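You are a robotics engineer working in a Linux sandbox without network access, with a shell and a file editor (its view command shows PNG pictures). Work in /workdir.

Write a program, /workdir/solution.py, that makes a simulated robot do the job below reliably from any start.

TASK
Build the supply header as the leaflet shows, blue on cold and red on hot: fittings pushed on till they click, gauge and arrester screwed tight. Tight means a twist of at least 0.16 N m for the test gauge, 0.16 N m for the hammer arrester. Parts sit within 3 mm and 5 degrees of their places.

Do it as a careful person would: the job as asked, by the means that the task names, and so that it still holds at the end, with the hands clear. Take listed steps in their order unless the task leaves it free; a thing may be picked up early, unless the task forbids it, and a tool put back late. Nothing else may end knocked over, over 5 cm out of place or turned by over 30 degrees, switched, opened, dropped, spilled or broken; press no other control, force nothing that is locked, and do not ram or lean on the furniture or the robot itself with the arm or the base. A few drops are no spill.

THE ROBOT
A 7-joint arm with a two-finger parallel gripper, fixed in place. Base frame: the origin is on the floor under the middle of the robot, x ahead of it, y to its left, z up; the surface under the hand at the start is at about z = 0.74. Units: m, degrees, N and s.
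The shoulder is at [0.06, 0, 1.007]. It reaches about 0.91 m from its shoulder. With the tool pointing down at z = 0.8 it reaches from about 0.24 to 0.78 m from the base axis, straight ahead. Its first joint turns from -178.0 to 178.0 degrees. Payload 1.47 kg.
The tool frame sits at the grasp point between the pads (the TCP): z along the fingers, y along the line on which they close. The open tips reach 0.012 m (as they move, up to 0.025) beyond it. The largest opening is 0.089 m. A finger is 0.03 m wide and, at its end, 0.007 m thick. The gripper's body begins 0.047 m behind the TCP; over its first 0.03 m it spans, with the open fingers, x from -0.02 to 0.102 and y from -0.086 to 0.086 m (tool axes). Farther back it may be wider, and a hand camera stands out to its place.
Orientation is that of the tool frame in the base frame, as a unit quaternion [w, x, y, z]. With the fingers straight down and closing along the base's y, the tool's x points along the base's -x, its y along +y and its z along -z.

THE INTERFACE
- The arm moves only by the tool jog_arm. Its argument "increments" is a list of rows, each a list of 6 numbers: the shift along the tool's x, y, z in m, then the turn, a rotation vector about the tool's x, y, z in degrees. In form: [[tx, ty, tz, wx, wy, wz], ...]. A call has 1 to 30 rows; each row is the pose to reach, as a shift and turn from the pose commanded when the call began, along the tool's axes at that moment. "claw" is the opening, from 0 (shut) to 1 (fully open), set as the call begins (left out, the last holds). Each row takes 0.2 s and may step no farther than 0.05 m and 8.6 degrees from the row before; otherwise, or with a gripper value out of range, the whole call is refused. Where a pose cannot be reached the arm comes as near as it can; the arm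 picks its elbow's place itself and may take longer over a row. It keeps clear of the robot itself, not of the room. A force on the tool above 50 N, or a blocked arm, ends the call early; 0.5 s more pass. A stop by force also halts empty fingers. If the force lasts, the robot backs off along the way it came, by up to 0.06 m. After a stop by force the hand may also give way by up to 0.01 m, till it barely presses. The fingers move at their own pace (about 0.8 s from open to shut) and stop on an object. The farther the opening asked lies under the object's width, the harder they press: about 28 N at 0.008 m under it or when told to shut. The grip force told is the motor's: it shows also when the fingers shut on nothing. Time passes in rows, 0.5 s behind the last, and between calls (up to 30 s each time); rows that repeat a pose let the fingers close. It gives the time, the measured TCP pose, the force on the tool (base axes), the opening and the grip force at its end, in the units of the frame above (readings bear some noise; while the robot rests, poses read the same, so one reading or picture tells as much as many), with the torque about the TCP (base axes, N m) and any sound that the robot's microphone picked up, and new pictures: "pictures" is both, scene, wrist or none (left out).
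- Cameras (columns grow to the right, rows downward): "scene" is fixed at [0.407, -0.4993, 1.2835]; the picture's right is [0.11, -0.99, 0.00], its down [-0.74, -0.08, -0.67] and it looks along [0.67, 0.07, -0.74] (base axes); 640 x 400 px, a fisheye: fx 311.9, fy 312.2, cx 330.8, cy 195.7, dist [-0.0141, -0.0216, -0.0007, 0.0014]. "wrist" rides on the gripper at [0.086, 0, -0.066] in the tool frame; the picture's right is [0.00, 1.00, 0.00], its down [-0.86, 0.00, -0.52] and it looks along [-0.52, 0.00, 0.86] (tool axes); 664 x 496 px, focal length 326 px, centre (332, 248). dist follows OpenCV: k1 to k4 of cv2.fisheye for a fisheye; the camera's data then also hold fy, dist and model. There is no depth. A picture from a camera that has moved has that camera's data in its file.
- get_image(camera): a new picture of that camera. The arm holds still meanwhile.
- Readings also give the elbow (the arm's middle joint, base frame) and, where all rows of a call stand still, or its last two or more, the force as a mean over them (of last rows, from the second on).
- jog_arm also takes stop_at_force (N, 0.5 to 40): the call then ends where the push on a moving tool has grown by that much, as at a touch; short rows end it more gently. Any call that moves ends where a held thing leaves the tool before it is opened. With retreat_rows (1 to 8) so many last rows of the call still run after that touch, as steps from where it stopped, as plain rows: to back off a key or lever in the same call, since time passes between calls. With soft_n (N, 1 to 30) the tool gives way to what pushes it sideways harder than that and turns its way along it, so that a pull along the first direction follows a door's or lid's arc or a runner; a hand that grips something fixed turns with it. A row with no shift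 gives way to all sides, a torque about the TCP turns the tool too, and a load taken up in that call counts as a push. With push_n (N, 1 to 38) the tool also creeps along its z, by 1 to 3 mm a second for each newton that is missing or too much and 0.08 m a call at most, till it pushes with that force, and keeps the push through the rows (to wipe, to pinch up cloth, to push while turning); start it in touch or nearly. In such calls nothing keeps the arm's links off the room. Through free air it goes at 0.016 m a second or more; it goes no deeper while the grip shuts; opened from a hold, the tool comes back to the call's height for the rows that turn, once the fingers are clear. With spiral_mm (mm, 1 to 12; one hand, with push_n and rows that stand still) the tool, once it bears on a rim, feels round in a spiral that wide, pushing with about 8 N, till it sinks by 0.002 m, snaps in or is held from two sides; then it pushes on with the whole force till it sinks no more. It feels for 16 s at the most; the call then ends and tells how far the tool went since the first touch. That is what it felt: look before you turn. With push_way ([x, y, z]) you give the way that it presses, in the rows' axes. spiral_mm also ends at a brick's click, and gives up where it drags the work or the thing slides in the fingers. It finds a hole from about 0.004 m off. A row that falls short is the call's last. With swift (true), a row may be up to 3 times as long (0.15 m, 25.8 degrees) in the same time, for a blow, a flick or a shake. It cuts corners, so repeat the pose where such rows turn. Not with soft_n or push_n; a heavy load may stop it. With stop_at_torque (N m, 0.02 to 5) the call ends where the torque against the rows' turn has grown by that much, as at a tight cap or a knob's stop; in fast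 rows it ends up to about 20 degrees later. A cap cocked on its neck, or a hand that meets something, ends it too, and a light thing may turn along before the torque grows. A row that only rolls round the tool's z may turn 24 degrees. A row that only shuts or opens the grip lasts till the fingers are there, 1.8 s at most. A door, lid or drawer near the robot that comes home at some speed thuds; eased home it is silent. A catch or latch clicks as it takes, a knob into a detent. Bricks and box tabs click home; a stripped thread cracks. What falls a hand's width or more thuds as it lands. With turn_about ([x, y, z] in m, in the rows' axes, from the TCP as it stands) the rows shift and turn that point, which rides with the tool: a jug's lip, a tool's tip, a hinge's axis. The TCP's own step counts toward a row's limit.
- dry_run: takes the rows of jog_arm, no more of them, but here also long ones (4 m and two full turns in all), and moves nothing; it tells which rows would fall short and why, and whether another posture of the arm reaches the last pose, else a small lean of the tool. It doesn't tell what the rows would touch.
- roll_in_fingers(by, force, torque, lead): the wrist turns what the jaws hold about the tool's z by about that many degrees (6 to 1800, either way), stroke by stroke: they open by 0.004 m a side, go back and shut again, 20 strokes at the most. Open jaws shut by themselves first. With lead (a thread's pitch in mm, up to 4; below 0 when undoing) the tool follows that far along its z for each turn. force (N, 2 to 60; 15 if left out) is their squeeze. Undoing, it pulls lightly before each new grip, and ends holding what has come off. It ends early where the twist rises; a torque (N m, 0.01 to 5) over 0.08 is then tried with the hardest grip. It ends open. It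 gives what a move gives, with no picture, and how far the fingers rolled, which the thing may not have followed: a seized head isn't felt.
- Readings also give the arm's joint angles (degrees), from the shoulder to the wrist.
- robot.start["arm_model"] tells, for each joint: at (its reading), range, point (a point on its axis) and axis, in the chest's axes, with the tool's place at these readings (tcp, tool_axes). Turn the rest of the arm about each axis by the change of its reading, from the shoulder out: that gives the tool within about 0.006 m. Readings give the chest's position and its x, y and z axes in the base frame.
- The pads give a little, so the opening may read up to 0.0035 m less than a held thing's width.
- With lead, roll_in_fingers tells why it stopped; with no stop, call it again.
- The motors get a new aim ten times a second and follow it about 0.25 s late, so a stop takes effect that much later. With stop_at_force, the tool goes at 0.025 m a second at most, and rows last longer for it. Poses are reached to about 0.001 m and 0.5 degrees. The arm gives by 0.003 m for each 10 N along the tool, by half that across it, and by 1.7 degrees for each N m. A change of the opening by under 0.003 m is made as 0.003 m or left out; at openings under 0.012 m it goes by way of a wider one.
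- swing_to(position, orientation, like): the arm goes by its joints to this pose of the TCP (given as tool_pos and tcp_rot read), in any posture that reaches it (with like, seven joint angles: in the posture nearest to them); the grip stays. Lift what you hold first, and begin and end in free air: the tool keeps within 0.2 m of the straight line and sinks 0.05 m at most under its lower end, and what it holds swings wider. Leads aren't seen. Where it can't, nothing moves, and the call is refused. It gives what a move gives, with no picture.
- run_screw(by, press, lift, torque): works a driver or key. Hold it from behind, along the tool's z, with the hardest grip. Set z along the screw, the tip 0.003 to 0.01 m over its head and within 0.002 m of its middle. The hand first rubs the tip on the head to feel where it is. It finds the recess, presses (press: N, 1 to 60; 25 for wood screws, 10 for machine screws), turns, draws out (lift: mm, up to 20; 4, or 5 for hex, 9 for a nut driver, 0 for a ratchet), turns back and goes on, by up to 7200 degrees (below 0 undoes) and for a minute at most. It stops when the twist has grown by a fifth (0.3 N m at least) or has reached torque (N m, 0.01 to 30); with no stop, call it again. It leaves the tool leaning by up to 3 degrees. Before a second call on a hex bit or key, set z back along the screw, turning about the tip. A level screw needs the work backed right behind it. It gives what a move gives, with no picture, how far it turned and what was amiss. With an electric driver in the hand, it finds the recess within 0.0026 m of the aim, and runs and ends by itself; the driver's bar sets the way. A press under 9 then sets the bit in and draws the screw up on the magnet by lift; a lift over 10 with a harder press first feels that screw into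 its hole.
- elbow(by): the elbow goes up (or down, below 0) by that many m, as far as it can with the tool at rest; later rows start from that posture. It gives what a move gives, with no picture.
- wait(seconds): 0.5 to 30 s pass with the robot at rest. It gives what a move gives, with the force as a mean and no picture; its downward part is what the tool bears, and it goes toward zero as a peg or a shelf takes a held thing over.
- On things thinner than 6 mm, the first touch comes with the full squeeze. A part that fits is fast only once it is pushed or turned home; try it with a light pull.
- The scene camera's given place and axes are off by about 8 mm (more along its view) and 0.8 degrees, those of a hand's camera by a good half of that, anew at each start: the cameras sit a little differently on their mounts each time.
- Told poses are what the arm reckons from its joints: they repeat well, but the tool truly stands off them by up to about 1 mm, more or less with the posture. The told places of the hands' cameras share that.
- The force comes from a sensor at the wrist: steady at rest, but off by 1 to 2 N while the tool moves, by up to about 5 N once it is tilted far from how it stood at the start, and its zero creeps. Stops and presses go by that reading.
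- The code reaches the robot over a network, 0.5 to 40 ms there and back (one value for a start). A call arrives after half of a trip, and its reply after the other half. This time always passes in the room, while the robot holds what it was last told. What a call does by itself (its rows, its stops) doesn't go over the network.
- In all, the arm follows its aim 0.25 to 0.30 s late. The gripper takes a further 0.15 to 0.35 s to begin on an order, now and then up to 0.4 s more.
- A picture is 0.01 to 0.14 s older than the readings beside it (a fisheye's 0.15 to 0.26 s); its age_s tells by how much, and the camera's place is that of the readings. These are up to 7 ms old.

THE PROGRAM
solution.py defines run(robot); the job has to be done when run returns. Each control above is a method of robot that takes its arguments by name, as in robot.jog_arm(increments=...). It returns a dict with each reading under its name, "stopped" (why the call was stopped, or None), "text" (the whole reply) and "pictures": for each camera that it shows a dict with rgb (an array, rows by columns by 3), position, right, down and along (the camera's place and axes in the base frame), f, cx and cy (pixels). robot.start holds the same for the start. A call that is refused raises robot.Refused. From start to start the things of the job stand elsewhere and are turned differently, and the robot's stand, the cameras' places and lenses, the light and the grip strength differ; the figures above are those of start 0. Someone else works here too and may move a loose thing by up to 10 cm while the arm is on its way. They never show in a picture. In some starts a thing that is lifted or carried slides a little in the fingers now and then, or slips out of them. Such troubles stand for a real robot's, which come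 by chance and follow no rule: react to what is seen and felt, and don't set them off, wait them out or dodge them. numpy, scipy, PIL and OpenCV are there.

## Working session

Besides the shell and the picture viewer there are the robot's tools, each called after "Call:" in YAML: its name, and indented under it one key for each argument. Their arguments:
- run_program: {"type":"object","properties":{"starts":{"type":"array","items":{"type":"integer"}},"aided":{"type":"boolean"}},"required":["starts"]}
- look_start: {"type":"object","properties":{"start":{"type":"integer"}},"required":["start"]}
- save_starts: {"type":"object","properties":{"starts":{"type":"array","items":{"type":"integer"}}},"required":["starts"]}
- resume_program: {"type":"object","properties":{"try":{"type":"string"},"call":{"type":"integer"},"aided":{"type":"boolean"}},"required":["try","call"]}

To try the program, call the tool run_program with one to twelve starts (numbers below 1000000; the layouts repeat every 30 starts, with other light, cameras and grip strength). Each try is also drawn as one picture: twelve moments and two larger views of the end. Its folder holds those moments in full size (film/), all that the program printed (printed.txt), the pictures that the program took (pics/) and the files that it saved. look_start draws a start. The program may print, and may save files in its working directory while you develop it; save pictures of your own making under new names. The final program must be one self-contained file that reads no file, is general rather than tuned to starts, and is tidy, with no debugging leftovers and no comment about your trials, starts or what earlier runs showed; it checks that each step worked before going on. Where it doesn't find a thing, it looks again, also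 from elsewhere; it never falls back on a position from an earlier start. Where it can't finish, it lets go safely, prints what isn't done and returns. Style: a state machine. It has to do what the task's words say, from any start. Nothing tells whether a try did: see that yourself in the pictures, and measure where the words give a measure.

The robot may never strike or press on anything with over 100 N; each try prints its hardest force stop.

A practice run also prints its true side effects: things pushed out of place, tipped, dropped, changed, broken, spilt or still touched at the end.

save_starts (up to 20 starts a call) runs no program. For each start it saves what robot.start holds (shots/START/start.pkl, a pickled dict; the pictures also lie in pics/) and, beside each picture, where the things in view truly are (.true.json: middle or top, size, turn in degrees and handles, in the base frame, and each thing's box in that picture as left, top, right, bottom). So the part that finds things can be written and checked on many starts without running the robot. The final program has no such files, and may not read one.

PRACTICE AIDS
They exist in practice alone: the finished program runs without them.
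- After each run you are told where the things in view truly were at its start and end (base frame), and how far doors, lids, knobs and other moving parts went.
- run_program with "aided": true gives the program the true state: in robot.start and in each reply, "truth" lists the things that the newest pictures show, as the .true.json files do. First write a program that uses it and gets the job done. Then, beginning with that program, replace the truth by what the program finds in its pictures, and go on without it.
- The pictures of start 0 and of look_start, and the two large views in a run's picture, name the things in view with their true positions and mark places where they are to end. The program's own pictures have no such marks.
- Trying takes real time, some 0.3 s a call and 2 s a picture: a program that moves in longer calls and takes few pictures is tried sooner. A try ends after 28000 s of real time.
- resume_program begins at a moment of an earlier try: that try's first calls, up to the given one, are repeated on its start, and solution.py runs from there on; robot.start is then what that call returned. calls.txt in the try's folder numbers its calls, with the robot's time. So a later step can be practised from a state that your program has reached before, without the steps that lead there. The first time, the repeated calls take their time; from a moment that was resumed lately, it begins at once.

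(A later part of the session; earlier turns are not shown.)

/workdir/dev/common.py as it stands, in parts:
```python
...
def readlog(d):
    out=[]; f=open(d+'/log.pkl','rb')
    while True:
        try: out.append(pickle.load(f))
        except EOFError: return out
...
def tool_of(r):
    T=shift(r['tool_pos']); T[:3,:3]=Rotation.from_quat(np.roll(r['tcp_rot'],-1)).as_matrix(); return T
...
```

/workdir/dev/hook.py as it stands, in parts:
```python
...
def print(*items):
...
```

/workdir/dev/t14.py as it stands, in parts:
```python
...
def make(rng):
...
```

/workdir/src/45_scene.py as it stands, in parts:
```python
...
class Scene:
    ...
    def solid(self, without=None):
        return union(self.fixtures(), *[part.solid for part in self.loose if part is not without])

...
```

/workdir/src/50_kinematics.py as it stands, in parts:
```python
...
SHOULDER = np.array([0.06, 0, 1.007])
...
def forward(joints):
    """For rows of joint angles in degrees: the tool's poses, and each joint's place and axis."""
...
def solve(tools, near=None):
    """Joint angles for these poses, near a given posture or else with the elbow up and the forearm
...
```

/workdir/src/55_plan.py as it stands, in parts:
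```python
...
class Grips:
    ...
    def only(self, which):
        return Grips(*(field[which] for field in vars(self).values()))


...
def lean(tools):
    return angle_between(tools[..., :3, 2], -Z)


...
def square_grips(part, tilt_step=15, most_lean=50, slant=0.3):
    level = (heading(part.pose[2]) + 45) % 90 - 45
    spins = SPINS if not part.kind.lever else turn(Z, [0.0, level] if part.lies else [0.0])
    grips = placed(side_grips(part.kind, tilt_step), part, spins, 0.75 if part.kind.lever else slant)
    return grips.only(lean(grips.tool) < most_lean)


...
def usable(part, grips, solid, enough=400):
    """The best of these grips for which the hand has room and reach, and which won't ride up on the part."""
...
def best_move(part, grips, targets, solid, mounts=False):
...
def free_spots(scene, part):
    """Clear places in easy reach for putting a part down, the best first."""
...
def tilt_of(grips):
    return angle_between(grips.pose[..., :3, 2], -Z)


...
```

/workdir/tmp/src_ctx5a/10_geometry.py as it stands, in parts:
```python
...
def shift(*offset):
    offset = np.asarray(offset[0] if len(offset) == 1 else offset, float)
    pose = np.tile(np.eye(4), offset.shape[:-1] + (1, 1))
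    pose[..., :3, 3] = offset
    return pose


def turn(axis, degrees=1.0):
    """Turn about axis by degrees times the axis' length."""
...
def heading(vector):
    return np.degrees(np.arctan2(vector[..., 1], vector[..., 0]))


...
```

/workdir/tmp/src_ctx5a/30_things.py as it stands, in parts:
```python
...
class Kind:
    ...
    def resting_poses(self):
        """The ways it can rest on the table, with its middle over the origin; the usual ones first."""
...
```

```bash
cd /workdir; cat dev/common.py dev/ed.py dev/t14.py dev/t15.py dev/t13.py dev/t11.py dev/calls.py
```

```text
import sys,glob,pickle,json,time,types
import numpy as np, cv2
np.set_printoptions(precision=4,suppress=True,linewidth=170)
sys.path.insert(0,'/workdir')
src=''.join(open(f).read() for f in sorted(glob.glob('/workdir/src/*.py')))
S=types.ModuleType('S'); sys.modules['S']=S; exec(compile(src,'solution.py','exec'),S.__dict__); S.trace=lambda *a:None
globals().update({k:v for k,v in S.__dict__.items() if not k.startswith('__')})
PAL=np.array([(110,110,110),(0,0,0),(255,255,255),(0,220,255),(40,120,255),(0,0,220),(255,60,0),(120,160,190),(255,0,255)],'u1')
def loadp(f): return pickle.load(open(f,'rb'))['pictures']['wrist']
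def tiles(ims,cols,out,scale=1):
    ims=[cv2.resize(i,None,fx=scale,fy=scale,interpolation=cv2.INTER_AREA if scale<1 else cv2.INTER_CUBIC) for i in ims]
    h=max(i.shape[0] for i in ims); w=max(i.shape[1] for i in ims)
    ims=[cv2.copyMakeBorder(i,0,h-i.shape[0],0,w-i.shape[1],0) for i in ims]
    while len(ims)%cols: ims.append(ims[0]*0)
    cv2.imwrite(out,np.vstack([np.hstack(ims[i:i+cols]) for i in range(0,len(ims),cols)]))
def lying(c,yaw,L,r,lever=0):
    P=shift(c[0],c[1],TABLE_Z+r)@turn(Z,yaw)@turn(X,90)@shift(0,0,-L/2)
    return P@turn(Z,-11)@shift(-lever,0,0)@shift(0,0,0) if not lever else shift(-lever*np.cos(np.radians(yaw)),-lever*np.sin(np.radians(yaw)),0)@P@turn(Z,-11)
def pic(p,mount=np.eye(4),around=None,opening=0.0887):
    cam=np.eye(4); cam[:3]=np.array([p['right'],p['down'],p['along'],p['position']]).T
    return Picture(p,cam@inverse(CAMERA),opening,mount,TABLE if around is None else around)
def overlay(P,solid,camera=None):
    im=np.ascontiguousarray(P.rgb[...,::-1].astype('u1')); old=P.camera
    if camera is not None: P.camera=camera
    P.fans={}; lab=P.render(solid,1)[0]; P.camera=old; P.fans={}
    im[cv2.morphologyEx((lab+1).astype('u1'),cv2.MORPH_GRADIENT,np.ones((2,2)))>0]=(0,255,0); return im
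def classes(P): return PAL[P.chances.argmax(0)]
def readlog(d):
    out=[]; f=open(d+'/log.pkl','rb')
    while True:
        try: out.append(pickle.load(f))
        except EOFError: return out
def decode(reply):
    r=dict(reply); r['pictures']={k:{**v,'rgb':cv2.imdecode(v['rgb'],1)} for k,v in reply['pictures'].items()}; return r
def shots_of(d):
    L=readlog(d); out=[]; last=L[0][2]
    for name,args,r in L[1:]:
        if isinstance(r,dict):
            if 'tool_pos' in r: last=r
            if 'wrist' in r['pictures']:
                T=shift(last['tool_pos']); T[:3,:3]=Rotation.from_quat(np.roll(last['tcp_rot'],-1)).as_matrix()
                out.append((decode(r)['pictures']['wrist'],T,last['opening'],r.get('truth')))
    return out
def survey_dir(n): return f'/workdir/runs/{12+n//10:03d}_start{n}'
NAMES={'brass end cap':END_CAP,'test gauge':TEST_GAUGE,'hammer arrester':HAMMER_ARRESTER,'blue shut-off valve':BLUE_VALVE,'red shut-off valve':RED_VALVE,'blue pipe tail':BLUE_TAIL,'red pipe tail':RED_TAIL}
def true_part(t):
    k=NAMES[t['name']]; c=t['centre']
    if t['tilt']>60: return Part(k,lying(c,t['yaw'],k.length,k.radius,k.lever/2))
    return Part(k,shift(c)@turn(Z,t['yaw']-90)@shift(-k.lever/2,0,-k.length/2))
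def true_layout(n):
    things={}
    for name,args,r in readlog(survey_dir(n)):
        for t in r.get('truth') or []: things[(t['name'],tuple(t['centre']))]=t
    parts=[true_part(t) for t in things.values() if t['name'] in NAMES]
    tails=[np.mean([p.middle for p in parts if p.kind is k],0) for k in (BLUE_TAIL,RED_TAIL)]
    board=shift(np.mean(tails,0)*[1,1,0]+[0,0,TABLE_Z])@turn(Z,round(heading(tails[0]-tails[1]))-90)@shift(-0.09,0,0)
    return board,parts,[t for t in things.values() if t['name'] not in NAMES]
def load_scene(n):
    sc=Scene(); sc.mount,sc.board,pr=pickle.load(open(f'/workdir/tmp/scene{n}.pkl','rb')); sc.props=[Solid(**p) for p in pr]; sc.table=WORKTOP.at(sc.board); return sc
def topview(solid,centre,size=0.3,px=300,label=''):
    """view from above, robot at the bottom"""
    t=np.linspace(size/2,-size/2,px); g=grid(t,t); eye=np.r_[centre[:2],30.]
    rays=unit(np.c_[g+centre[:2],np.full(len(g),TABLE_Z)]-eye); d,piece=solid.cast(eye,rays)
    im=np.ascontiguousarray(PAL[np.where(piece<0,0,solid.colour[piece])].reshape(px,px,3))
    r=unit((SHOULDER-centre)[:2]); cv2.arrowedLine(im,(px//2,px//2),(int(px/2-r[1]*px*0.3),int(px/2-r[0]*px*0.3)),(0,255,0),1)
    cv2.putText(im,label,(3,14),0,0.5,(0,255,0),1); return im
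def tool_of(r):
    T=shift(r['tool_pos']); T[:3,:3]=Rotation.from_quat(np.roll(r['tcp_rot'],-1)).as_matrix(); return T
def pics_of(d):
    """call number -> (shot, tool, opening, truth)"""
    L=readlog(d); out={}; last=L[0][2]
    for i,(name,args,r) in enumerate(L):
        if isinstance(r,dict):
            if 'tool_pos' in r: last=r
            if 'wrist' in r['pictures'] and i: out[i]=(decode(r)['pictures']['wrist'],tool_of(last),last['opening'],r.get('truth'))
    return out
def state_at(d,call):
    """scene etc. as saved by the hook just before that call"""
    class U(pickle.Unpickler):
        def persistent_load(self,name): return [k for k in KINDS if k.name==name][0]
        def find_class(self,mod,name): return getattr(S,name) if hasattr(S,name) and not mod.startswith('numpy') else super().find_class(mod,name)
    f=open(d+'/states.pkl','rb'); best=None
    while True:
        try: c,st=U(f).load()
        except EOFError: return best
        if c>call: return best
        best=types.SimpleNamespace(**st)
def bgr(shot): return np.ascontiguousarray(np.asarray(shot['rgb'])[...,::-1].astype('u1'))
def edgeview(p,solid,others,reach=3,zoom=3,pad=12,size=None):
    """crop round a solid: model outline points green, found edge points red (miss>1.2) or yellow"""
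    eye=place_of(p.camera); px=p.project(solid.skin(0.004)[0]); lo=np.maximum(px.min(0)-pad,0).astype(int); hi=np.minimum(px.max(0)+pad,p.size).astype(int)
    if size: zoom=size/(hi-lo).max()
    im=cv2.resize(np.ascontiguousarray(p.rgb[lo[1]:hi[1],lo[0]:hi[0],::-1].astype('u1')),None,fx=zoom,fy=zoom,interpolation=cv2.INTER_CUBIC)
    pts,nor,pix,n=p.edges(p.camera,solid,others,reach); m=p.project(pts); miss=((m-pix)*nor).sum(1)
    f=lambda q:tuple(((q-lo+0.5)*zoom).astype(int).tolist())
    for a,b,e in zip(m,pix,miss): cv2.circle(im,f(a),1,(0,255,0),-1); cv2.circle(im,f(b),1,(0,0,255) if abs(e)>1.2 else (0,255,255),-1)
    cv2.putText(im,f'{(abs(miss)<1.2).sum()}/{len(pts)}/{n}',(2,12),0,0.45,(255,255,255),1)
    return im
def states_of(d):
    class U(pickle.Unpickler):
        def persistent_load(self,name): return [k for k in KINDS if k.name==name][0]
        def find_class(self,mod,name): return getattr(S,name) if hasattr(S,name) and not mod.startswith('numpy') else super().find_class(mod,name)
    f=open(d+'/states.pkl','rb'); out={}
    while True:
        try: c,st=U(f).load()
        except EOFError: return out
        out[c]=types.SimpleNamespace(**st)
def snaps_of(d,L=None):
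    """call -> (lazy shot, tool, opening, truth)"""
    L=L or readlog(d); out={}; last=L[0][2]
    for i,(name,args,r) in enumerate(L):
        if isinstance(r,dict):
            if 'tool_pos' in r: last=r
            if 'wrist' in r['pictures'] and i: out[i]=(lambda r=r:decode(r)['pictures']['wrist'],tool_of(last),last['opening'],r.get('truth'))
    return out
def picture_at(sn,sc): return Picture(sn[0](),sn[1],sn[2],sc.mount,sc.solid())
def sub(path, old, new, count=1):
    path = "/workdir/" + path
    s = open(path).read()
    assert s.count(old) >= 1, (path, old)
    open(path, "w").write(s.replace(old, new, count))
def between(path, start, end, new):
    path = "/workdir/" + path
    s = open(path).read(); i = s.index(start); j = s.index(end, i + 1) if end else len(s)
    open(path, "w").write(s[:i] + new + s[j:])
G,B,T,V,S,K,P,A,J = ("src/" + n + ".py" for n in "10_geometry 20_solid 30_things 40_vision 45_scene 50_kinematics 55_plan 60_arm 70_job".split())
# planner on dropped parts that have rolled against things: t14.py seed count
from common import *
rng=np.random.default_rng(int(sys.argv[1])); fails=[]; AB={END_CAP:'c',TEST_GAUGE:'G',HAMMER_ARRESTER:'A',BLUE_VALVE:'v',RED_VALVE:'v',BLUE_TAIL:'t',RED_TAIL:'t'}
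def ground(k,P,sc):
    pts=carry(P,k.fine_skin[0]); return shift(0,0,TABLE_Z-pts[:,2].min())@P
def make(rng):
    n=int(rng.integers(30)); sc=load_scene(n); parts=true_layout(n)[1]
    i=int(rng.choice(16,p=np.array([2.5,1.2,1,1,2.5,2.5,2.5,2.5,1,1,1,1,1,1,1,1])/23.7)); k=SEATS[i].kind
    for s in SEATS[:i+1]: parts.remove(min([p for p in parts if p.kind is s.kind],key=lambda p:norm(p.middle-place_of(sc.board))))
    sc.loose=parts; sc.mounted=[Part(s.kind,s.pose(sc.board)) for s in SEATS[:i]]; solid=sc.solid(); solid=solid.only(place_of(solid.frame)[:,2]>TABLE_Z)
    while True:
        R=k.resting_poses(); u=rng.random()
        P=R[0][0] if u<0.07 and k.length<0.07 else R[-1][0] if u<0.14 and k.length<0.07 else R[1+rng.integers(len(R)-2)][0]
        if k.lever and u>0.75: P=P@turn(Z,rng.choice([101,-79,-101,79]))
        if k is TEST_GAUGE and u>0.3: P=turn(X,62)@shift(0,0,-0.024)
        at=carry(sc.board,np.array([[rng.uniform(-0.25,0.2),rng.uniform(-0.4,0.4),0]]))[0]*[1,1,0]
        P=shift(at)@ground(k,turn(Z,rng.uniform(0,360))@P,sc); on=BOARD.only([0]).at(sc.board).distance(carry(P,k.fine_skin[0])*[1,1,0]+[0,0,TABLE_Z+0.005]).max()<0
        if on: P=shift(0,0,PLATE_TOP+0.0003)@P
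        gap=lambda P:solid.distance(carry(P,k.fine_skin[0])).min()
        if gap(P)<0: continue
        way=unit(np.cross(P[:3,2],Z)) if Part(k,P).lies else unit(rng.normal(size=3)*[1,1,0]); way=way*rng.choice([-1,1]); touch=False; align=rng.random()<0.6
        for _ in range(int(rng.uniform(0,90))):
            m=shift(Part(k,P).middle); opts=[shift(0.002*way)@m@turn(Z,a)@inverse(m)@P for a in ((0,3,-3,6,-6) if align else (0,))]
            ok=[Q for Q in opts if gap(Q)>0]
            if not ok: touch=True; break
            P=ok[0]
        p=Part(k,P)
        if sc.on_worktop(p.middle[None])[0] and (touch or on or rng.random()<0.3): break
    sc.loose.append(p); return n,i,sc,p,touch,on
def play(sc,p,i):
    out=[]
    for _ in range(5):
        m=plan_move(sc,p,SEATS[i])
        if not m: return out+['FAIL']
        out.append(f"{lean(m.grip.tool):.0f}{'e' if abs(m.grip.pose[2,1])>0.9 else ''}{'>' if m.mounts else '^' if Part(p.kind,m.target).tilt<10 else '_'}")
        if m.mounts: return out
        sc.loose.remove(p); p=Part(p.kind,m.target); sc.loose.append(p)
    return out+['LOOP']
if __name__=='__main__':
    ims=[]; N=int(sys.argv[2]); stat={}
    for t in range(N):
        n,i,sc,p,touch,on=make(np.random.default_rng([int(sys.argv[1]),t])); solid=sc.solid(); out=play(sc,p,i); bad=out[-1] in('FAIL','LOOP')
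        s=stat.setdefault((AB[p.kind],'on' if on else 'touch' if touch else 'free'),[0,0]); s[0]+=bad; s[1]+=1
        if bad: print(t,n,i,p.kind.name,carry(inverse(sc.board),p.middle[None])[0].round(3),round(p.tilt),*out,flush=True); ims.append(topview(solid,p.middle,0.24,200,f'{t} {AB[p.kind]} {len(out)}'))
    print(sorted(stat.items()))
    if ims: tiles(ims,6,f'/workdir/tmp/f{sys.argv[1]}.png')
import sys; sys.argv=['',1,0]
from t14 import *
rng=np.random.default_rng(0)
for seed,t in ((1,34),(1,49),(2,22),(2,23)):
    n,i,sc,p,_,_=make(np.random.default_rng([seed,t])); print(seed,t,play(sc,p,i))
for seed,t in ((1,0),(1,57),(2,20),(2,39),(2,55),(2,8),(2,24),(1,5)):
    n,i,sc,p,_,_=make(np.random.default_rng([seed,t])); solid=sc.solid(p); N=200000; k=p.kind
    R=np.tile(np.eye(4),(N,1,1)); R[:,:3,:3]=Rotation.random(N,random_state=1).as_matrix(); R=R[lean(R)<75]
    c=abs(R[:,:3,1]@p.pose[:3,2]); w=c*k.length+np.sqrt(1-c*c)*2*k.radius; ok=((c<0.35)|(c>0.93))&(w<0.08); R,w=R[ok],w[ok]; M=len(R)
    off=np.c_[rng.uniform(-0.012,0.012,M),rng.uniform(-0.001,0.001,M),rng.uniform(0.001,0.012,M)-tip_reach(w)]
    T=shift(p.middle+np.outer(rng.uniform(-1,1,M)*(k.length/2-0.012)*(c[ok]<0.5),p.pose[:3,2]))@R@shift(off)
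    fp=np.array([carry(a,finger_points(b+0.006)) for a,b in zip(T,w)]); fg=solid.distance(fp,0.01).min(1); a=fg>0.001
    hg=solid.distance(carry(T[a],HAND_POINTS),0.01).min(1); q=solve(T[a]); r=np.isfinite(q[:,0])
    print(seed,t,M,'fingers ok',a.sum(),'hand ok',(hg>0.002).sum(),'reach',((hg>0.002)&r).sum(),'leans',np.sort(lean(T[a][(hg>0.002)&r]))[::max(1,((hg>0.002)&r).sum()//5)].round())
from common import *
ims=[]
def crop(P,at,im,h=70):
    c=P.project(np.array([at]))[0].astype(int).clip(0,P.size); return cv2.copyMakeBorder(im,h,h,h,h,0)[c[1]:c[1]+2*h,c[0]:c[0]+2*h]
for r,ids,at in (('37',range(185,202),[0.797,-0.087,0.752]),('34',range(158,177),[0.859,0.284,0.754])):
    d=f'/workdir/runs/020_start{r}'; SN=snaps_of(d); ST=states_of(d); ids=[i for i in ids if i in SN][-4:]; sc=ST[ids[0]].scene
    P=[picture_at(SN[i],sc) for i in ids]
    ims+=[crop(p,at,overlay(p,sc.solid())) for p in P]+[crop(p,at,classes(p)) for p in P]
    se=Search(P,sc.solid())
    for k in (END_CAP,TEST_GAUGE):
        p=se.stray([k],lambda a:sc.is_free(a)&(norm(a-at)<0.06))
        print(r,k.name,p and (p.middle.round(3),round(p.tilt),(se.rate(k.fine_skin,p.pose[None])[:,0]*1e6).round()))
tiles(ims,4,'/workdir/tmp/a.png',1.6)
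SN=snaps_of('/workdir/runs/020_start58'); ids=sorted(SN)
for i in (ids[2],299,ids[20],ids[21]):
    rgb=np.asarray(SN[i][0]()['rgb']).astype(float); print(i,SN[i][2],rgb[476:496:2,332].mean(1).round(),rgb[476:496:2,30].mean(1).round())
# general search on the pictures after drops
from common import *
S.trace=lambda *a:print('    ',*[np.round(v,3) if not isinstance(v,str) else v for v in a])
for r,a in [x.split(':') for x in sys.argv[1:]]:
    d=glob.glob(f'/workdir/runs/{r}')[0]; SN=snaps_of(d); ST=states_of(d); ids=[i for i in SN if i>int(a)][:2]; sc=ST[ids[0]].scene; k=ST[ids[0]].move.part.kind
    P=[picture_at(SN[i],sc) for i in ids]; t0=time.time(); part=Search(P,sc.solid()).stray([k],sc.is_free); part=part and sc.find_stray(P,part.middle); print(part and part.kind.name)
    if not part: print(r,a,'NONE'); continue
    c=carry(part.pose,np.array([[k.lever/2,0,k.length/2]]))[0]
    t=min((t for i in ids for t in SN[i][3] if NAMES.get(t['name']) is k),key=lambda t:norm(c-t['centre']))
    print(r,a,k.name,'%.1fs'%(time.time()-t0),'err',((t['centre']-c)*1000).round(1),'tilt',t['tilt'],round(part.tilt,1),'yaw',t['yaw'],round(wrapped(heading(part.pose[:3,2])+90)),'lever up %.2f'%part.pose[2,0],flush=True)
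# calls.py run a b : the calls in short
from common import *
d=sorted(glob.glob(f'/workdir/runs/{sys.argv[1]}'))[0]; L=readlog(d)
for i in range(int(sys.argv[2]),min(len(L),int(sys.argv[3])+1)):
    n,a,r=L[i]; inc=np.array(a.get('increments',[[0]*6])); o={k:v for k,v in a.items() if k not in('increments','push_way','camera')}
    if not isinstance(r,dict): print(i,n,'REFUSED',r); continue
    if 'tool_pos' not in r: print(i,n); continue
    print(i,n[:4],len(inc),(inc[-1]*[1000,1000,1000,1,1,1]).round().astype(int).tolist(),o or '','t%.0f'%r['t'],r['tool_pos'],'F',r['wrist_force'],'op',r['opening'],str(r['stopped'])[:60] if r['stopped'] else '',r.get('heard') or '',np.round(r['joint angles']).astype(int).tolist() if len(sys.argv)>4 else '')
```

```bash
cd /workdir; cat dev/mock.py dev/hook.py dev/t7.py dev/t4.py; ls runs | tail -30
```

```text
# crude stand-in for the robot, to exercise rare branches offline:  mock.py layout seed drop_rate fail_rate
from common import *
import traceback
n,seed,DROP,FAIL=int(sys.argv[1]),int(sys.argv[2]),float(sys.argv[3]),float(sys.argv[4])
rng=np.random.default_rng(seed); LOG=open(f'/workdir/tmp/mock{n}_{seed}.txt','w')
def log(*a): print(*[v.round(3).tolist() if isinstance(v,np.ndarray) else round(v,3) if isinstance(v,float) else v for v in a],file=LOG,flush=True)
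S.trace=log; S.print=lambda *a:log('##',*a,traceback.format_exc() if isinstance(a[0],ValueError) else '')
COL=np.zeros((9,3))
for c,a,b,_,_,lev,_ in SHADES[::-1]:
    v=np.array([a,0,b]); COL[c]=np.clip(110*np.exp(v-v.max()+lev)-4,0,255)
COL[ANY]=COL[DARK]
class Refused(Exception): pass
class Robot:
    Refused=Refused
    def __init__(s):
        s.sc=load_scene(n); s.sc.loose=true_layout(n)[1]; s.sc.props[0]=s.sc.props[0].painted(WHITE)
        s.tool=shift(0.4255,-0.1053,1.071)@turn(Y,180); s.open=0.0887; s.held=None; s.on={}; s.heard=None; s.force=0; s.calls=0; s.fall=None; s.start=s.reply()
    def reply(s,stopped=None,**k):
        s.calls+=1; q=solve(s.tool[None])[0]; s.q=q if np.isfinite(q[0]) else getattr(s,'q',np.array([0,-10,0,105,0,80,0.]))
        r={'opening':s.open,'heard':s.heard,'joint angles':s.q,'wrist_force':[0,0,s.force],'tool_pos':place_of(s.tool).tolist(),'tcp_rot':np.roll(Rotation.from_matrix(s.tool[:3,:3]).as_quat(),1),'stopped':stopped,**k}; s.heard=None; s.force=0; return r
    def seat_under(s,p):
        for i,seat in enumerate(SEATS):
            P=seat.pose(s.sc.board)
            if seat.kind is p.kind and norm((place_of(P)-place_of(p.pose))[:2])<0.004 and abs(P[2,3]-p.pose[2,3])<0.06 and (i not in s.on or s.on[i][0] is p) and p.tilt<8: return i,P
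        return None,None
    def gap(s):
        if s.held:
            p=s.held; p.pose=s.tool@s.inhand; i,P=s.seat_under(p)
            if i is not None: return p.pose[2,3]-P[2,3]-(s.block or (0.007 if p.kind.lead else 0.001))
            return carry(p.pose,p.kind.fine_skin[0])[:,2].min()-TABLE_Z+0.003 if s.lifted else 1
        if s.open<0.002:
            tip=carry(s.tool,np.array([[0,0,tip_reach(0)]]))[0]
            for p,_ in list(s.on.values())[::-1]:
                if norm((tip-p.middle)[:2])<0.012 and abs(tip[2]-p.pose[2,3]-p.kind.length)<0.01: return tip[2]-p.pose[2,3]-p.kind.length-0.007*np.sin(np.radians(lean(s.tool)))
        return 1
    def scatter(s,p,far):
        for _ in range(2000):
            poses=p.kind.resting_poses(); poses=poses[rng.integers(len(poses))]; P=turn(Z,rng.uniform(0,360))@poses[rng.integers(len(poses))]
            if rng.random()<0.25: P=turn(rng.normal(size=3),60)@P; P=shift(-Part(p.kind,P).middle)@P
            P=shift(*(p.middle[:2]+rng.uniform(-far,far,2)),0)@P; pts=carry(P,p.kind.fine_skin[0]); up=TABLE_Z-pts[:,2].min()
            if BOARD.only([0]).at(s.sc.board).distance(pts*[1,1,0]+[0,0,TABLE_Z+0.005]).min()<0: up+=PLATE_TOP
            if s.sc.solid(p).distance(pts+(up+0.001)*Z).min()>0 and norm((p.middle-SHOULDER)[:2])<0.88: p.pose=shift(0,0,up)@P; log('>> lands',p.kind.name,p.middle,round(p.tilt)); return
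    def release(s,fell=False):
        p=s.held; s.held=None; i,P=s.seat_under(p)
        if i is not None and not fell:
            if i not in s.on:
                yaw=heading((inverse(P)@p.pose)[:3,0]); p.pose=shift(0,0,s.block or 0.001*(not p.kind.lead))@P@turn(Z,yaw+rng.normal()*2); s.on[i]=[p,False]
            s.sc.loose.append(p); return
        s.sc.loose.append(p); low=carry(p.pose,p.kind.fine_skin[0])[:,2].min()-TABLE_Z
        if fell or low>0.02 or min(abs(p.tilt-a) for a in (0,90,180))>10: s.scatter(p,0.1 if fell else 0.01)
        else: p.pose=shift(0,0,-low)@p.pose
    def claw(s,o):
        if o>s.open:
            if s.held: s.release()
            s.open=o; return
        if s.held: return
        for p in s.sc.loose:
            x,y,z=carry(inverse(s.tool)@p.pose,p.kind.fine_skin[0]).T; m=(abs(x)<0.015)&(z<0.022)&(z>-0.02)&(abs(y)<s.open/2+0.002)
            if m.sum()>5 and np.ptp(y[m])>o:
                s.open=np.ptp(y[m])-0.001; p.pose=shift(-s.tool[:3,1]*(y[m].max()+y[m].min())/2)@p.pose; s.held=p; s.sc.loose.remove(p); s.inhand=inverse(s.tool)@p.pose; s.lifted=False
                s.fall=rng.integers(3,40) if rng.random()<DROP else None; s.block=0.017 if rng.random()<FAIL else 0; s.z0=s.tool[2,3]; return
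        s.open=o
    def jog_arm(s,increments,claw=None,stop_at_force=None,push_n=None,**k):
        assert 1<=len(increments)<=30; d=np.diff(np.vstack([np.zeros(6),increments]),axis=0)
        if not (norm(d[:,:3])<=0.05).all() or not (norm(d[:,3:])<=8.6).all(): raise Refused('step too long')
        if claw is not None: s.claw(claw*0.089)
        T0=s.tool
        if push_n:
            s.tool=shift(0,0,-min(s.gap(),0.08))@s.tool; s.gap()
            for rec in s.on.values():
                if not s.held and norm((place_of(s.tool)-rec[0].middle)[:2])<0.02 and not rec[1] and abs(s.tool[2,3]-0.025-rec[0].pose[2,3]-rec[0].kind.length)<0.008 and push_n>20 and rng.random()>FAIL*2: rec[1]=True; s.heard='snap'; rec[0].pose=shift(0,0,-0.001)@rec[0].pose
            return s.reply()
        for row in increments:
            s.tool=T0@nudge(row); g=s.gap()
            if s.held:
                s.lifted|=s.tool[2,3]>s.z0+0.01; i=[i for i,r in s.on.items() if r[0] is s.held]
                if i and s.tool[2,3]>s.z0+0.001:
                    if s.on[i[0]][1]: s.force=-9
                    else: del s.on[i[0]]
                if s.fall is not None and not i and any(row):
                    s.fall-=1
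                    if s.fall<0: s.release(True); s.open=0; return s.reply('a held thing left the tool')
            if g<0 and (stop_at_force or g<-0.01): s.tool=shift(0,0,-g)@s.tool; s.gap(); return s.reply('force')
        return s.reply()
    def roll_in_fingers(s,by,lead,torque=None):
        p=s.held
        if by>0:
            ok=rng.random()>FAIL*2; s.block=0 if ok else 0.007; s.tool=shift(0,0,-0.007*ok)@s.tool; s.gap(); s.release(); s.open+=0.008
            return s.reply('the twist rose to the torque asked' if ok else None,**{'fingers rolled':1400}) if p else 0
        s.on={i:r for i,r in s.on.items() if r[0] is not p}; return s.reply('it came off',**{'fingers rolled':-700})
    def wait(s,seconds): return s.reply()
    def swing_to(s,position,orientation,like):
        s.tool=shift(position); s.tool[:3,:3]=Rotation.from_quat(np.roll(orientation,-1)).as_matrix(); return s.reply()
    def get_image(s,camera):
        C=s.tool@CAMERA; solid=s.sc.solid()+fingers(s.open).at(s.tool)
        if s.held: solid=solid+s.held.solid
        px=grid(np.arange(496),np.arange(664))[:,::-1]; _,piece=solid.cast(place_of(C),unit(np.c_[(px-[331.5,247.5])/326,np.ones(len(px))])@C[:3,:3].T)
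        col=np.where(piece<=2,GREY,solid.colour[piece]); rgb=cv2.GaussianBlur(COL[col].reshape(496,664,3),(0,0),0.7)+rng.normal(size=(496,664,3))*2
        return {'pictures':{'wrist':dict(rgb=rgb.clip(0,255).astype('u1'),f=326,cx=332,cy=248,position=place_of(C),right=C[:3,0],down=C[:3,1],along=C[:3,2])}}
_roll=Robot.roll_in_fingers
def roll(s,by,lead,torque=None): return _roll(s,by,lead,torque) if s.held else s.reply(**{'fingers rolled':1800})
Robot.roll_in_fingers=roll
r=Robot(); t0=time.time()
try: S.run(r)
except Exception: log(traceback.format_exc()); print(traceback.format_exc())
print(n,seed,'on',len(r.on),'clicked',sum(v[1] for v in r.on.values()),'calls',r.calls,'%.0fs'%(time.time()-t0),'drops',open(LOG.name).read().count('>> lands'),[l for l in open(LOG.name) if l.startswith('##')][-1].strip()[:100])


# ---- dev hook (not in the final program)
import pickle as _pickle, time as _time


class _Logged:
    def __init__(self, robot):
        self._robot, self._file, self.Refused, self.start = robot, open("log.pkl", "wb"), robot.Refused, robot.start
        self.count = 0
        self._save("start", {}, robot.start)

    def _save(self, name, args, reply):
        if isinstance(reply, dict):
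            reply = dict(reply)
            reply["pictures"] = {k: {**v, "rgb": cv2.imencode(".png", np.asarray(v["rgb"]), [cv2.IMWRITE_PNG_COMPRESSION, 1])[1]}
                                 for k, v in (reply.get("pictures") or {}).items()}
        _pickle.dump((name, args, reply), self._file)
        self._file.flush()

    def __getattr__(self, name):
        def call(**args):
            self.count += 1
            if name == "get_image" and _jobs:
                _Pickler(_states).dump((self.count, {k: v for k, v in vars(_jobs[0]).items() if k not in ("robot", "arm")}))
                _states.flush()
            try:
                reply = getattr(self._robot, name)(**args)
            except self.Refused as error:
                self._save(name, args, str(error))
                raise
            self._save(name, args, reply)
            return reply
        return call


class _Pickler(_pickle.Pickler):
    def persistent_id(self, thing):
        return thing.name if isinstance(thing, Kind) else None


import sys as _sys, types as _types
_module = _sys.modules["S"] = _types.ModuleType("S")
for _class in (Scene, Solid, Part, Move, Grips, Seat):
    _class.__module__ = "S"
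    setattr(_module, _class.__name__, _class)
_jobs, _states, _init = [], open("states.pkl", "wb"), Job.__init__
Job.__init__ = lambda self, robot: (_jobs.append(self), _init(self, robot))[1]
_run = run
_robot = None
_trace = open("trace.txt", "w")


def trace(*items):
    def show(v):
        if isinstance(v, np.ndarray) and v.shape == (6,):
            return str((v * [1000, 1000, 1000, 1, 1, 1]).round(1).tolist())
        if isinstance(v, np.ndarray):
            return str((v * (1000 if abs(v).max() < 0.05 else 1)).round(1).tolist())
        if isinstance(v, float):
            return f"{v * 1000:.1f}mm" if abs(v) < 0.1 else f"{v:.2f}"
        return str(v)
    _trace.write(f"[{_robot.count}] " + " ".join(map(show, items)) + "\n")
    _trace.flush()


_print = print


def print(*items):
    if isinstance(items[0], ValueError):
        import traceback
        trace(traceback.format_exc())
    trace("##", *items)
    if str(items[0]).startswith(("not mounted", "the header is built")):
        _print(*items)


def run(robot):
    global _robot
    _robot = _Logged(robot)
    _run(_robot)
from common import *
N=[int(a) for a in sys.argv[1:]] or range(30)
AB={END_CAP:'c',TEST_GAUGE:'G',HAMMER_ARRESTER:'A',BLUE_VALVE:'v',RED_VALVE:'v',BLUE_TAIL:'t',RED_TAIL:'t'}
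def go(q,tool,solid,pts):
    g=solve(tool[None])[0]; w=route(solid,q,g,pts,1) if np.isfinite(g[0]) else None
    if w is None and np.isfinite(g[0]): w=route(solid,q,g,pts,0.4); out.append('tight')
    if w is None: out.append('NOROUTE')
    return g if np.isfinite(g[0]) else q
def do(m):
    global q
    T=m.grip.tool; T2=m.target@m.grip.pose
    go(q,T@shift(0,0,-STAND_OFF),sc.solid(),finger_points(m.grip.opening)); sc.loose.remove(m.part)
    q=solve((shift(0,0,0.025)@T)[None])[0]
    if not np.isfinite(q[0]): out.append('NOLIFT'); q=solve(T[None])[0]
    go(q,shift(0,0,HOVER+0.018*m.mounts)@T2,sc.solid(),np.r_[finger_points(m.grip.width),carry(inverse(m.grip.pose),m.part.kind.skin[0])])
    q=solve((T2@shift(0,0,-STAND_OFF))[None])[0]
    new=Part(m.part.kind,m.target); (sc.mounted if m.mounts else sc.loose).append(new)
    out.append(f"{AB[new.kind]}{lean(T):.0f}{'e' if abs(m.grip.pose[2,1])>0.9 else ''}{'s%d'%round((m.grip.opening-m.grip.width-SLACK)/0.0008) if m.grip.opening-m.grip.width>SLACK+1e-4 else ''}{'>' if m.mounts else '^' if new.tilt<10 else '_'}{lean(T2):.0f}")
    if m.mounts and not new.kind.lead:
        P=fingertip_pose(new.middle+new.kind.length/2*Z,sc.solid(),T2)
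        if P is None: out.append('NOPRESS')
        else:
            q=go(q,shift(0,0,0.026)@P,sc.solid(),finger_points(0))
            if lean(P)>1: out[-1]+=f'p{lean(P):.0f}'
    if m.mounts and new.kind.lever:
        P=pose_over(new,sc.solid())
        if P is None: out.append('NOVIEW'); return new
        q=go(q,P,sc.solid(),finger_points(0.06))
        if (inverse(new.pose)@P)[0,0]>0: out[-1]+='N'
    return new
for n in N:
    sc=load_scene(n); sc.loose=true_layout(n)[1]; out=[]; t0=time.time(); q=np.array([0,-10,0,105,0,80,0.])
    for p in list(sc.loose):
        if gets_walled_in(sc,p):
            out.append('PARK'); m=plan_move(sc,p,None)
            if m: do(m)
            else: out.append('FAIL '+p.kind.name+str(p.middle.round(3)))
    for seat in SEATS:
        for k in range(4):
            m=None
            for p in sorted([p for p in sc.loose if p.kind is seat.kind],key=lambda p:(p.tilt>10,norm(p.middle-place_of(seat.pose(sc.board))))):
                m=plan_move(sc,p,seat)
                if m: break
            if not m: out.append('FAIL '+p.kind.name+str(p.middle.round(3))); sc.mounted.append(Part(seat.kind,seat.pose(sc.board))); break
            do(m)
            if m.mounts: break
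        else: out.append('LOOP')
    print(n,round(time.time()-t0),*out,flush=True)
from common import *
N=[int(a) for a in sys.argv[1:]] or range(30)
def cmp(parts,found):
    out=[]; used=set(); worst=[0,0]
    for p in parts:
        f=min(found,key=lambda f:norm(f.middle-p.middle)) if found else None
        d=norm(f.middle-p.middle) if f else 9
        if d>0.02: out.append(f'MISS {p.kind.name} {p.middle.round(2)}'); continue
        used.add(f); a=angle_between(f.pose[:3,2],p.pose[:3,2]); l=angle_between(f.pose[:3,0],p.pose[:3,0]) if p.kind.lever else 0
        if f.kind is not p.kind or a>12 or l>15 or d>0.007: out.append(f'BAD {p.kind.name} {p.middle.round(2)} as {f.kind.name} d{d*1000:.0f} a{a:.0f} l{l:.0f}')
        else: worst=np.maximum(worst,[d*1000,max(a,l)])
    out+=[f'EXTRA {f.kind.name} {f.middle.round(2)} t{f.tilt:.0f}' for f in found if f not in used]
    return np.round(worst,1),out
if __name__=='__main__':
  for n in N:
    board,parts,oth=true_layout(n); sh=shots_of(survey_dir(n)); sc=Scene(); T=[time.time()]
    mk=lambda i:Picture(*sh[i][:3],sc.mount,sc.fixtures())
    for i in (2,3,1,4,0,5):
        if sc.find_board(mk(i)): break
    e0=step_of(inverse(board)@sc.board); T.append(time.time())
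    az=heading(place_of(board)-SHOULDER); ok=sc.calibrate([mk(i) for i in range(10) if i>5 or abs(-75+30*i-az)<50]); e=step_of(inverse(board)@sc.board); T.append(time.time())
    az=heading(place_of(board)-SHOULDER); Ps=[mk(i) for i in range(10) if i>5 or abs(-75+30*i-az)<62]
    ok2=sc.find_props(Ps); T.append(time.time())
    racks=[(step_of(inverse(board)@r.frame[0])[[0,1,5]]*[1000,1000,1]).round() for r in sc.props[1:]]
    lf=[t for t in oth if t['name']=='leaflet']
    L=sc.props[0].frame[0] if sc.props else np.eye(4); le=(np.round((place_of(L)-lf[0]['centre'])[:2]*1000),round(wrapped(heading(L[:3,1])-180-lf[0]['yaw']))) if lf else ''
    sc.find_parts(Ps); found=sc.loose; T.append(time.time())
    print(n,ok,ok2,(e[[0,1,5]]*[1000,1000,1]).round(1),*racks,*le,np.diff(T).round(1),*cmp(parts,found),flush=True)
    pickle.dump((sc.mount,sc.board,[vars(p) for p in sc.props]),open(f'/workdir/tmp/scene{n}.pkl','wb'))
014_start29
015_start0
016_start0
017_start0
018_start1
018_start2
019_start0
019_start10
019_start11
019_start12
019_start19
019_start2
019_start26
019_start28
019_start4
019_start5
019_start7
019_start8
020_start30
020_start32
020_start34
020_start35
020_start37
020_start40
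020_start41
020_start42
020_start49
020_start54
020_start56
020_start58
```

```bash
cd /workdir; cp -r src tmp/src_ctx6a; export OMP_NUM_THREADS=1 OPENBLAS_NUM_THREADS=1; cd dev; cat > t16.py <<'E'
import sys; sys.argv=['',1,0]
from t14 import *
for seed,t in ((1,49),(2,22)):
    n,i,sc,p,_,_=make(np.random.default_rng([seed,t])); solid=sc.solid(p); print(seed,t,p.kind.name,p.tilt,p.middle)
    g=square_grips(p); print(len(g.cost),np.unique(tilt_of(g).round()))
    g=usable(p,g.only(abs(tilt_of(g)-90)<62),solid); print('usable',len(g.cost),np.unique(tilt_of(g).round()))
    spot=next(free_spots(sc,p)); standing,*lying,_=p.kind.resting_poses(); lying=np.array([q[0] for q in lying])
    for away in (0,-30,30,-60,60,-90,90,180):
        way=shift(spot)@turn(Z,heading(spot-SHOULDER)+90+away); m=best_move(p,g,way@lying,solid)
        print(away,m and (lean(m.grip.tool),lean(m.target@m.grip.pose),m.grip.width))
E
python t16.py
```

```text
1 49 blue valve 180.0 [ 0.6621 -0.354   0.7711]
1408 [135. 150. 165. 180.]
usable 34 [135. 150.]
0 None
-30 None
30 None
-60 None
60 None
-90 None
90 None
180 None
2 22 red valve 180.0 [0.6615 0.4287 0.7711]
1408 [135. 150. 165. 180.]
usable 74 [135. 150.]
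0 None
-30 None
30 None
-60 None
60 None
-90 None
90 None
180 None
```

```bash
cd /workdir/dev; export OMP_NUM_THREADS=1 OPENBLAS_NUM_THREADS=1; cat > t17.py <<'E'
from common import *
print(forward(np.array([[0,-10,0,105,0,80,0.]]))[0][0].round(3))
for d in sorted(glob.glob('/workdir/runs/020_*')):
    L=[r for n,a,r in readlog(d) if isinstance(r,dict) and 'tool_pos' in r]
    q=np.array([r['joint angles'] for r in L]); T=np.array([tool_of(r) for r in L]); s=solve(T); dev=abs(q-s)[:,:6].max(1)
    print(d[-2:],len(L),'nan',np.isnan(dev).sum(),*[int(np.nanmax(c)) for c in np.array_split(dev[2:],30)])
E
python t17.py
```

```text
[[ 0.996 -0.     0.087  0.506]
 [-0.    -1.     0.     0.   ]
 [ 0.087 -0.    -0.996  1.113]
 [ 0.     0.     0.     1.   ]]
30 691 nan 2 36 34 57 24 52 31 26 26 5 3 16 14 8 54 29 26 13 36 28 29 28 18 18 26 12 15 37 7 12 51
32 969 nan 2 27 59 15 27 3 20 24 16 36 23 18 25 43 59 53 57 53 41 56 90 90 43 19 13 21 20 8 15 15 12
34 1755 nan 1 53 49 151 155 124 132 126 136 133 133 145 143 151 153 153 152 153 154 149 141 152 144 130 152 147 146 152 144 110 158
35 853 nan 3 32 12 9 18 41 38 25 22 10 19 37 14 3 17 8 24 49 21 34 27 9 17 17 12 8 24 23 9 23 21
37 1408 nan 4 29 24 26 47 66 51 118 158 98 90 157 144 33 31 20 63 157 113 110 126 144 102 102 101 101 100 99 98 97 141
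40 626 nan 1 29 9 15 12 20 20 22 14 14 17 29 23 14 12 2 16 18 20 20 9 7 22 65 45 47 46 78 52 19 34
41 723 nan 2 44 31 89 105 43 40 36 12 30 28 23 46 40 21 42 41 62 58 38 29 29 39 36 36 57 15 12 14 19 19
42 940 nan 3 35 29 26 23 17 20 16 16 23 23 19 10 41 32 28 27 23 4 24 27 40 33 37 29 24 29 29 28 61 39
49 804 nan 3 39 38 39 18 19 17 27 32 49 74 49 41 41 38 35 33 53 54 60 76 65 60 56 55 53 60 48 42 47 53
54 814 nan 2 34 27 21 32 117 103 15 21 22 13 30 29 21 16 13 17 15 26 14 3 2 0 1 3 12 13 20 20 20 20
56 770 nan 1 29 49 45 6 27 13 13 69 68 39 68 72 65 73 80 58 59 44 67 56 59 51 52 45 49 57 49 45 52 51
58 868 nan 2 32 45 17 21 20 20 20 13 7 35 41 37 16 22 14 23 81 76 60 67 33 23 19 28 21 11 20 15 15 14
```

```bash
cd /workdir/dev; export OMP_NUM_THREADS=1 OPENBLAS_NUM_THREADS=1; cat > t17.py <<'E'
from common import *
J=[]
for d in sorted(glob.glob('/workdir/runs/020_*')):
    L=[(i,r) for i,(n,a,r) in enumerate(readlog(d)) if isinstance(r,dict) and 'tool_pos' in r]
    q=np.array([r['joint angles'] for _,r in L]); T=np.array([tool_of(r) for _,r in L]); s=solve(T); dev=abs(q-s)[:,:6].max(1)
    for k in range(2,len(q)):
        if dev[k-1]<35 and dev[k]>55: J.append((dev[k],d[-2:],L[k][0],q[k-1].round().astype(int).tolist(),q[k].round().astype(int).tolist(),s[k].round().astype(int).tolist()))
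for j in sorted(J)[::-1]: print(*j)
E
python t17.py
```

```text
108.0740939594342 34 197 [84, -34, -14, 128, -10, 74, 9] [109, -15, -106, 126, -23, 40, -100] [1, 4, 0, 127, 0, 37, -116]
95.92006716971724 54 133 [28, 24, -2, 101, 1, 54, -3] [83, 78, -96, 95, 78, 94, 176] [27, 25, 0, 101, 0, 54, -144]
70.50508983176255 37 914 [81, -7, -33, 117, -8, 38, 6] [76, -20, -65, 126, -25, 53, -93] [5, -8, 0, 127, -1, 49, -111]
67.97353654817258 56 519 [-53, 60, 35, 62, -25, 97, 14] [-97, 76, 75, 77, -13, 88, -102] [-60, 47, 7, 75, 41, 98, -134]
66.05736309662915 37 238 [18, -11, -24, 129, -5, 49, 129] [4, -51, -40, 126, -37, 86, 34] [-62, -33, 0, 129, 0, 72, 0]
61.27462417911607 42 997 [44, 52, 18, 56, -31, 31, 22] [-10, 61, 66, 94, -13, 76, -109] [34, 36, 5, 93, 32, 83, -140]
59.71380407945998 32 55 [1, 47, -37, 87, -10, 62, 9] [21, 66, -66, 86, 3, 84, 110] [-17, 43, -6, 83, -40, 97, 139]
55.98986886640268 49 702 [-28, 47, 27, 77, -22, 62, 54] [-43, 13, 56, 104, -11, 69, 1] [8, 8, 0, 104, 0, 68, -7]
55.57467954718655 58 541 [-44, 55, -16, 66, 45, 112, -148] [8, 35, -54, 101, 37, 79, -14] [-37, 23, 1, 103, 11, 70, 3]
```

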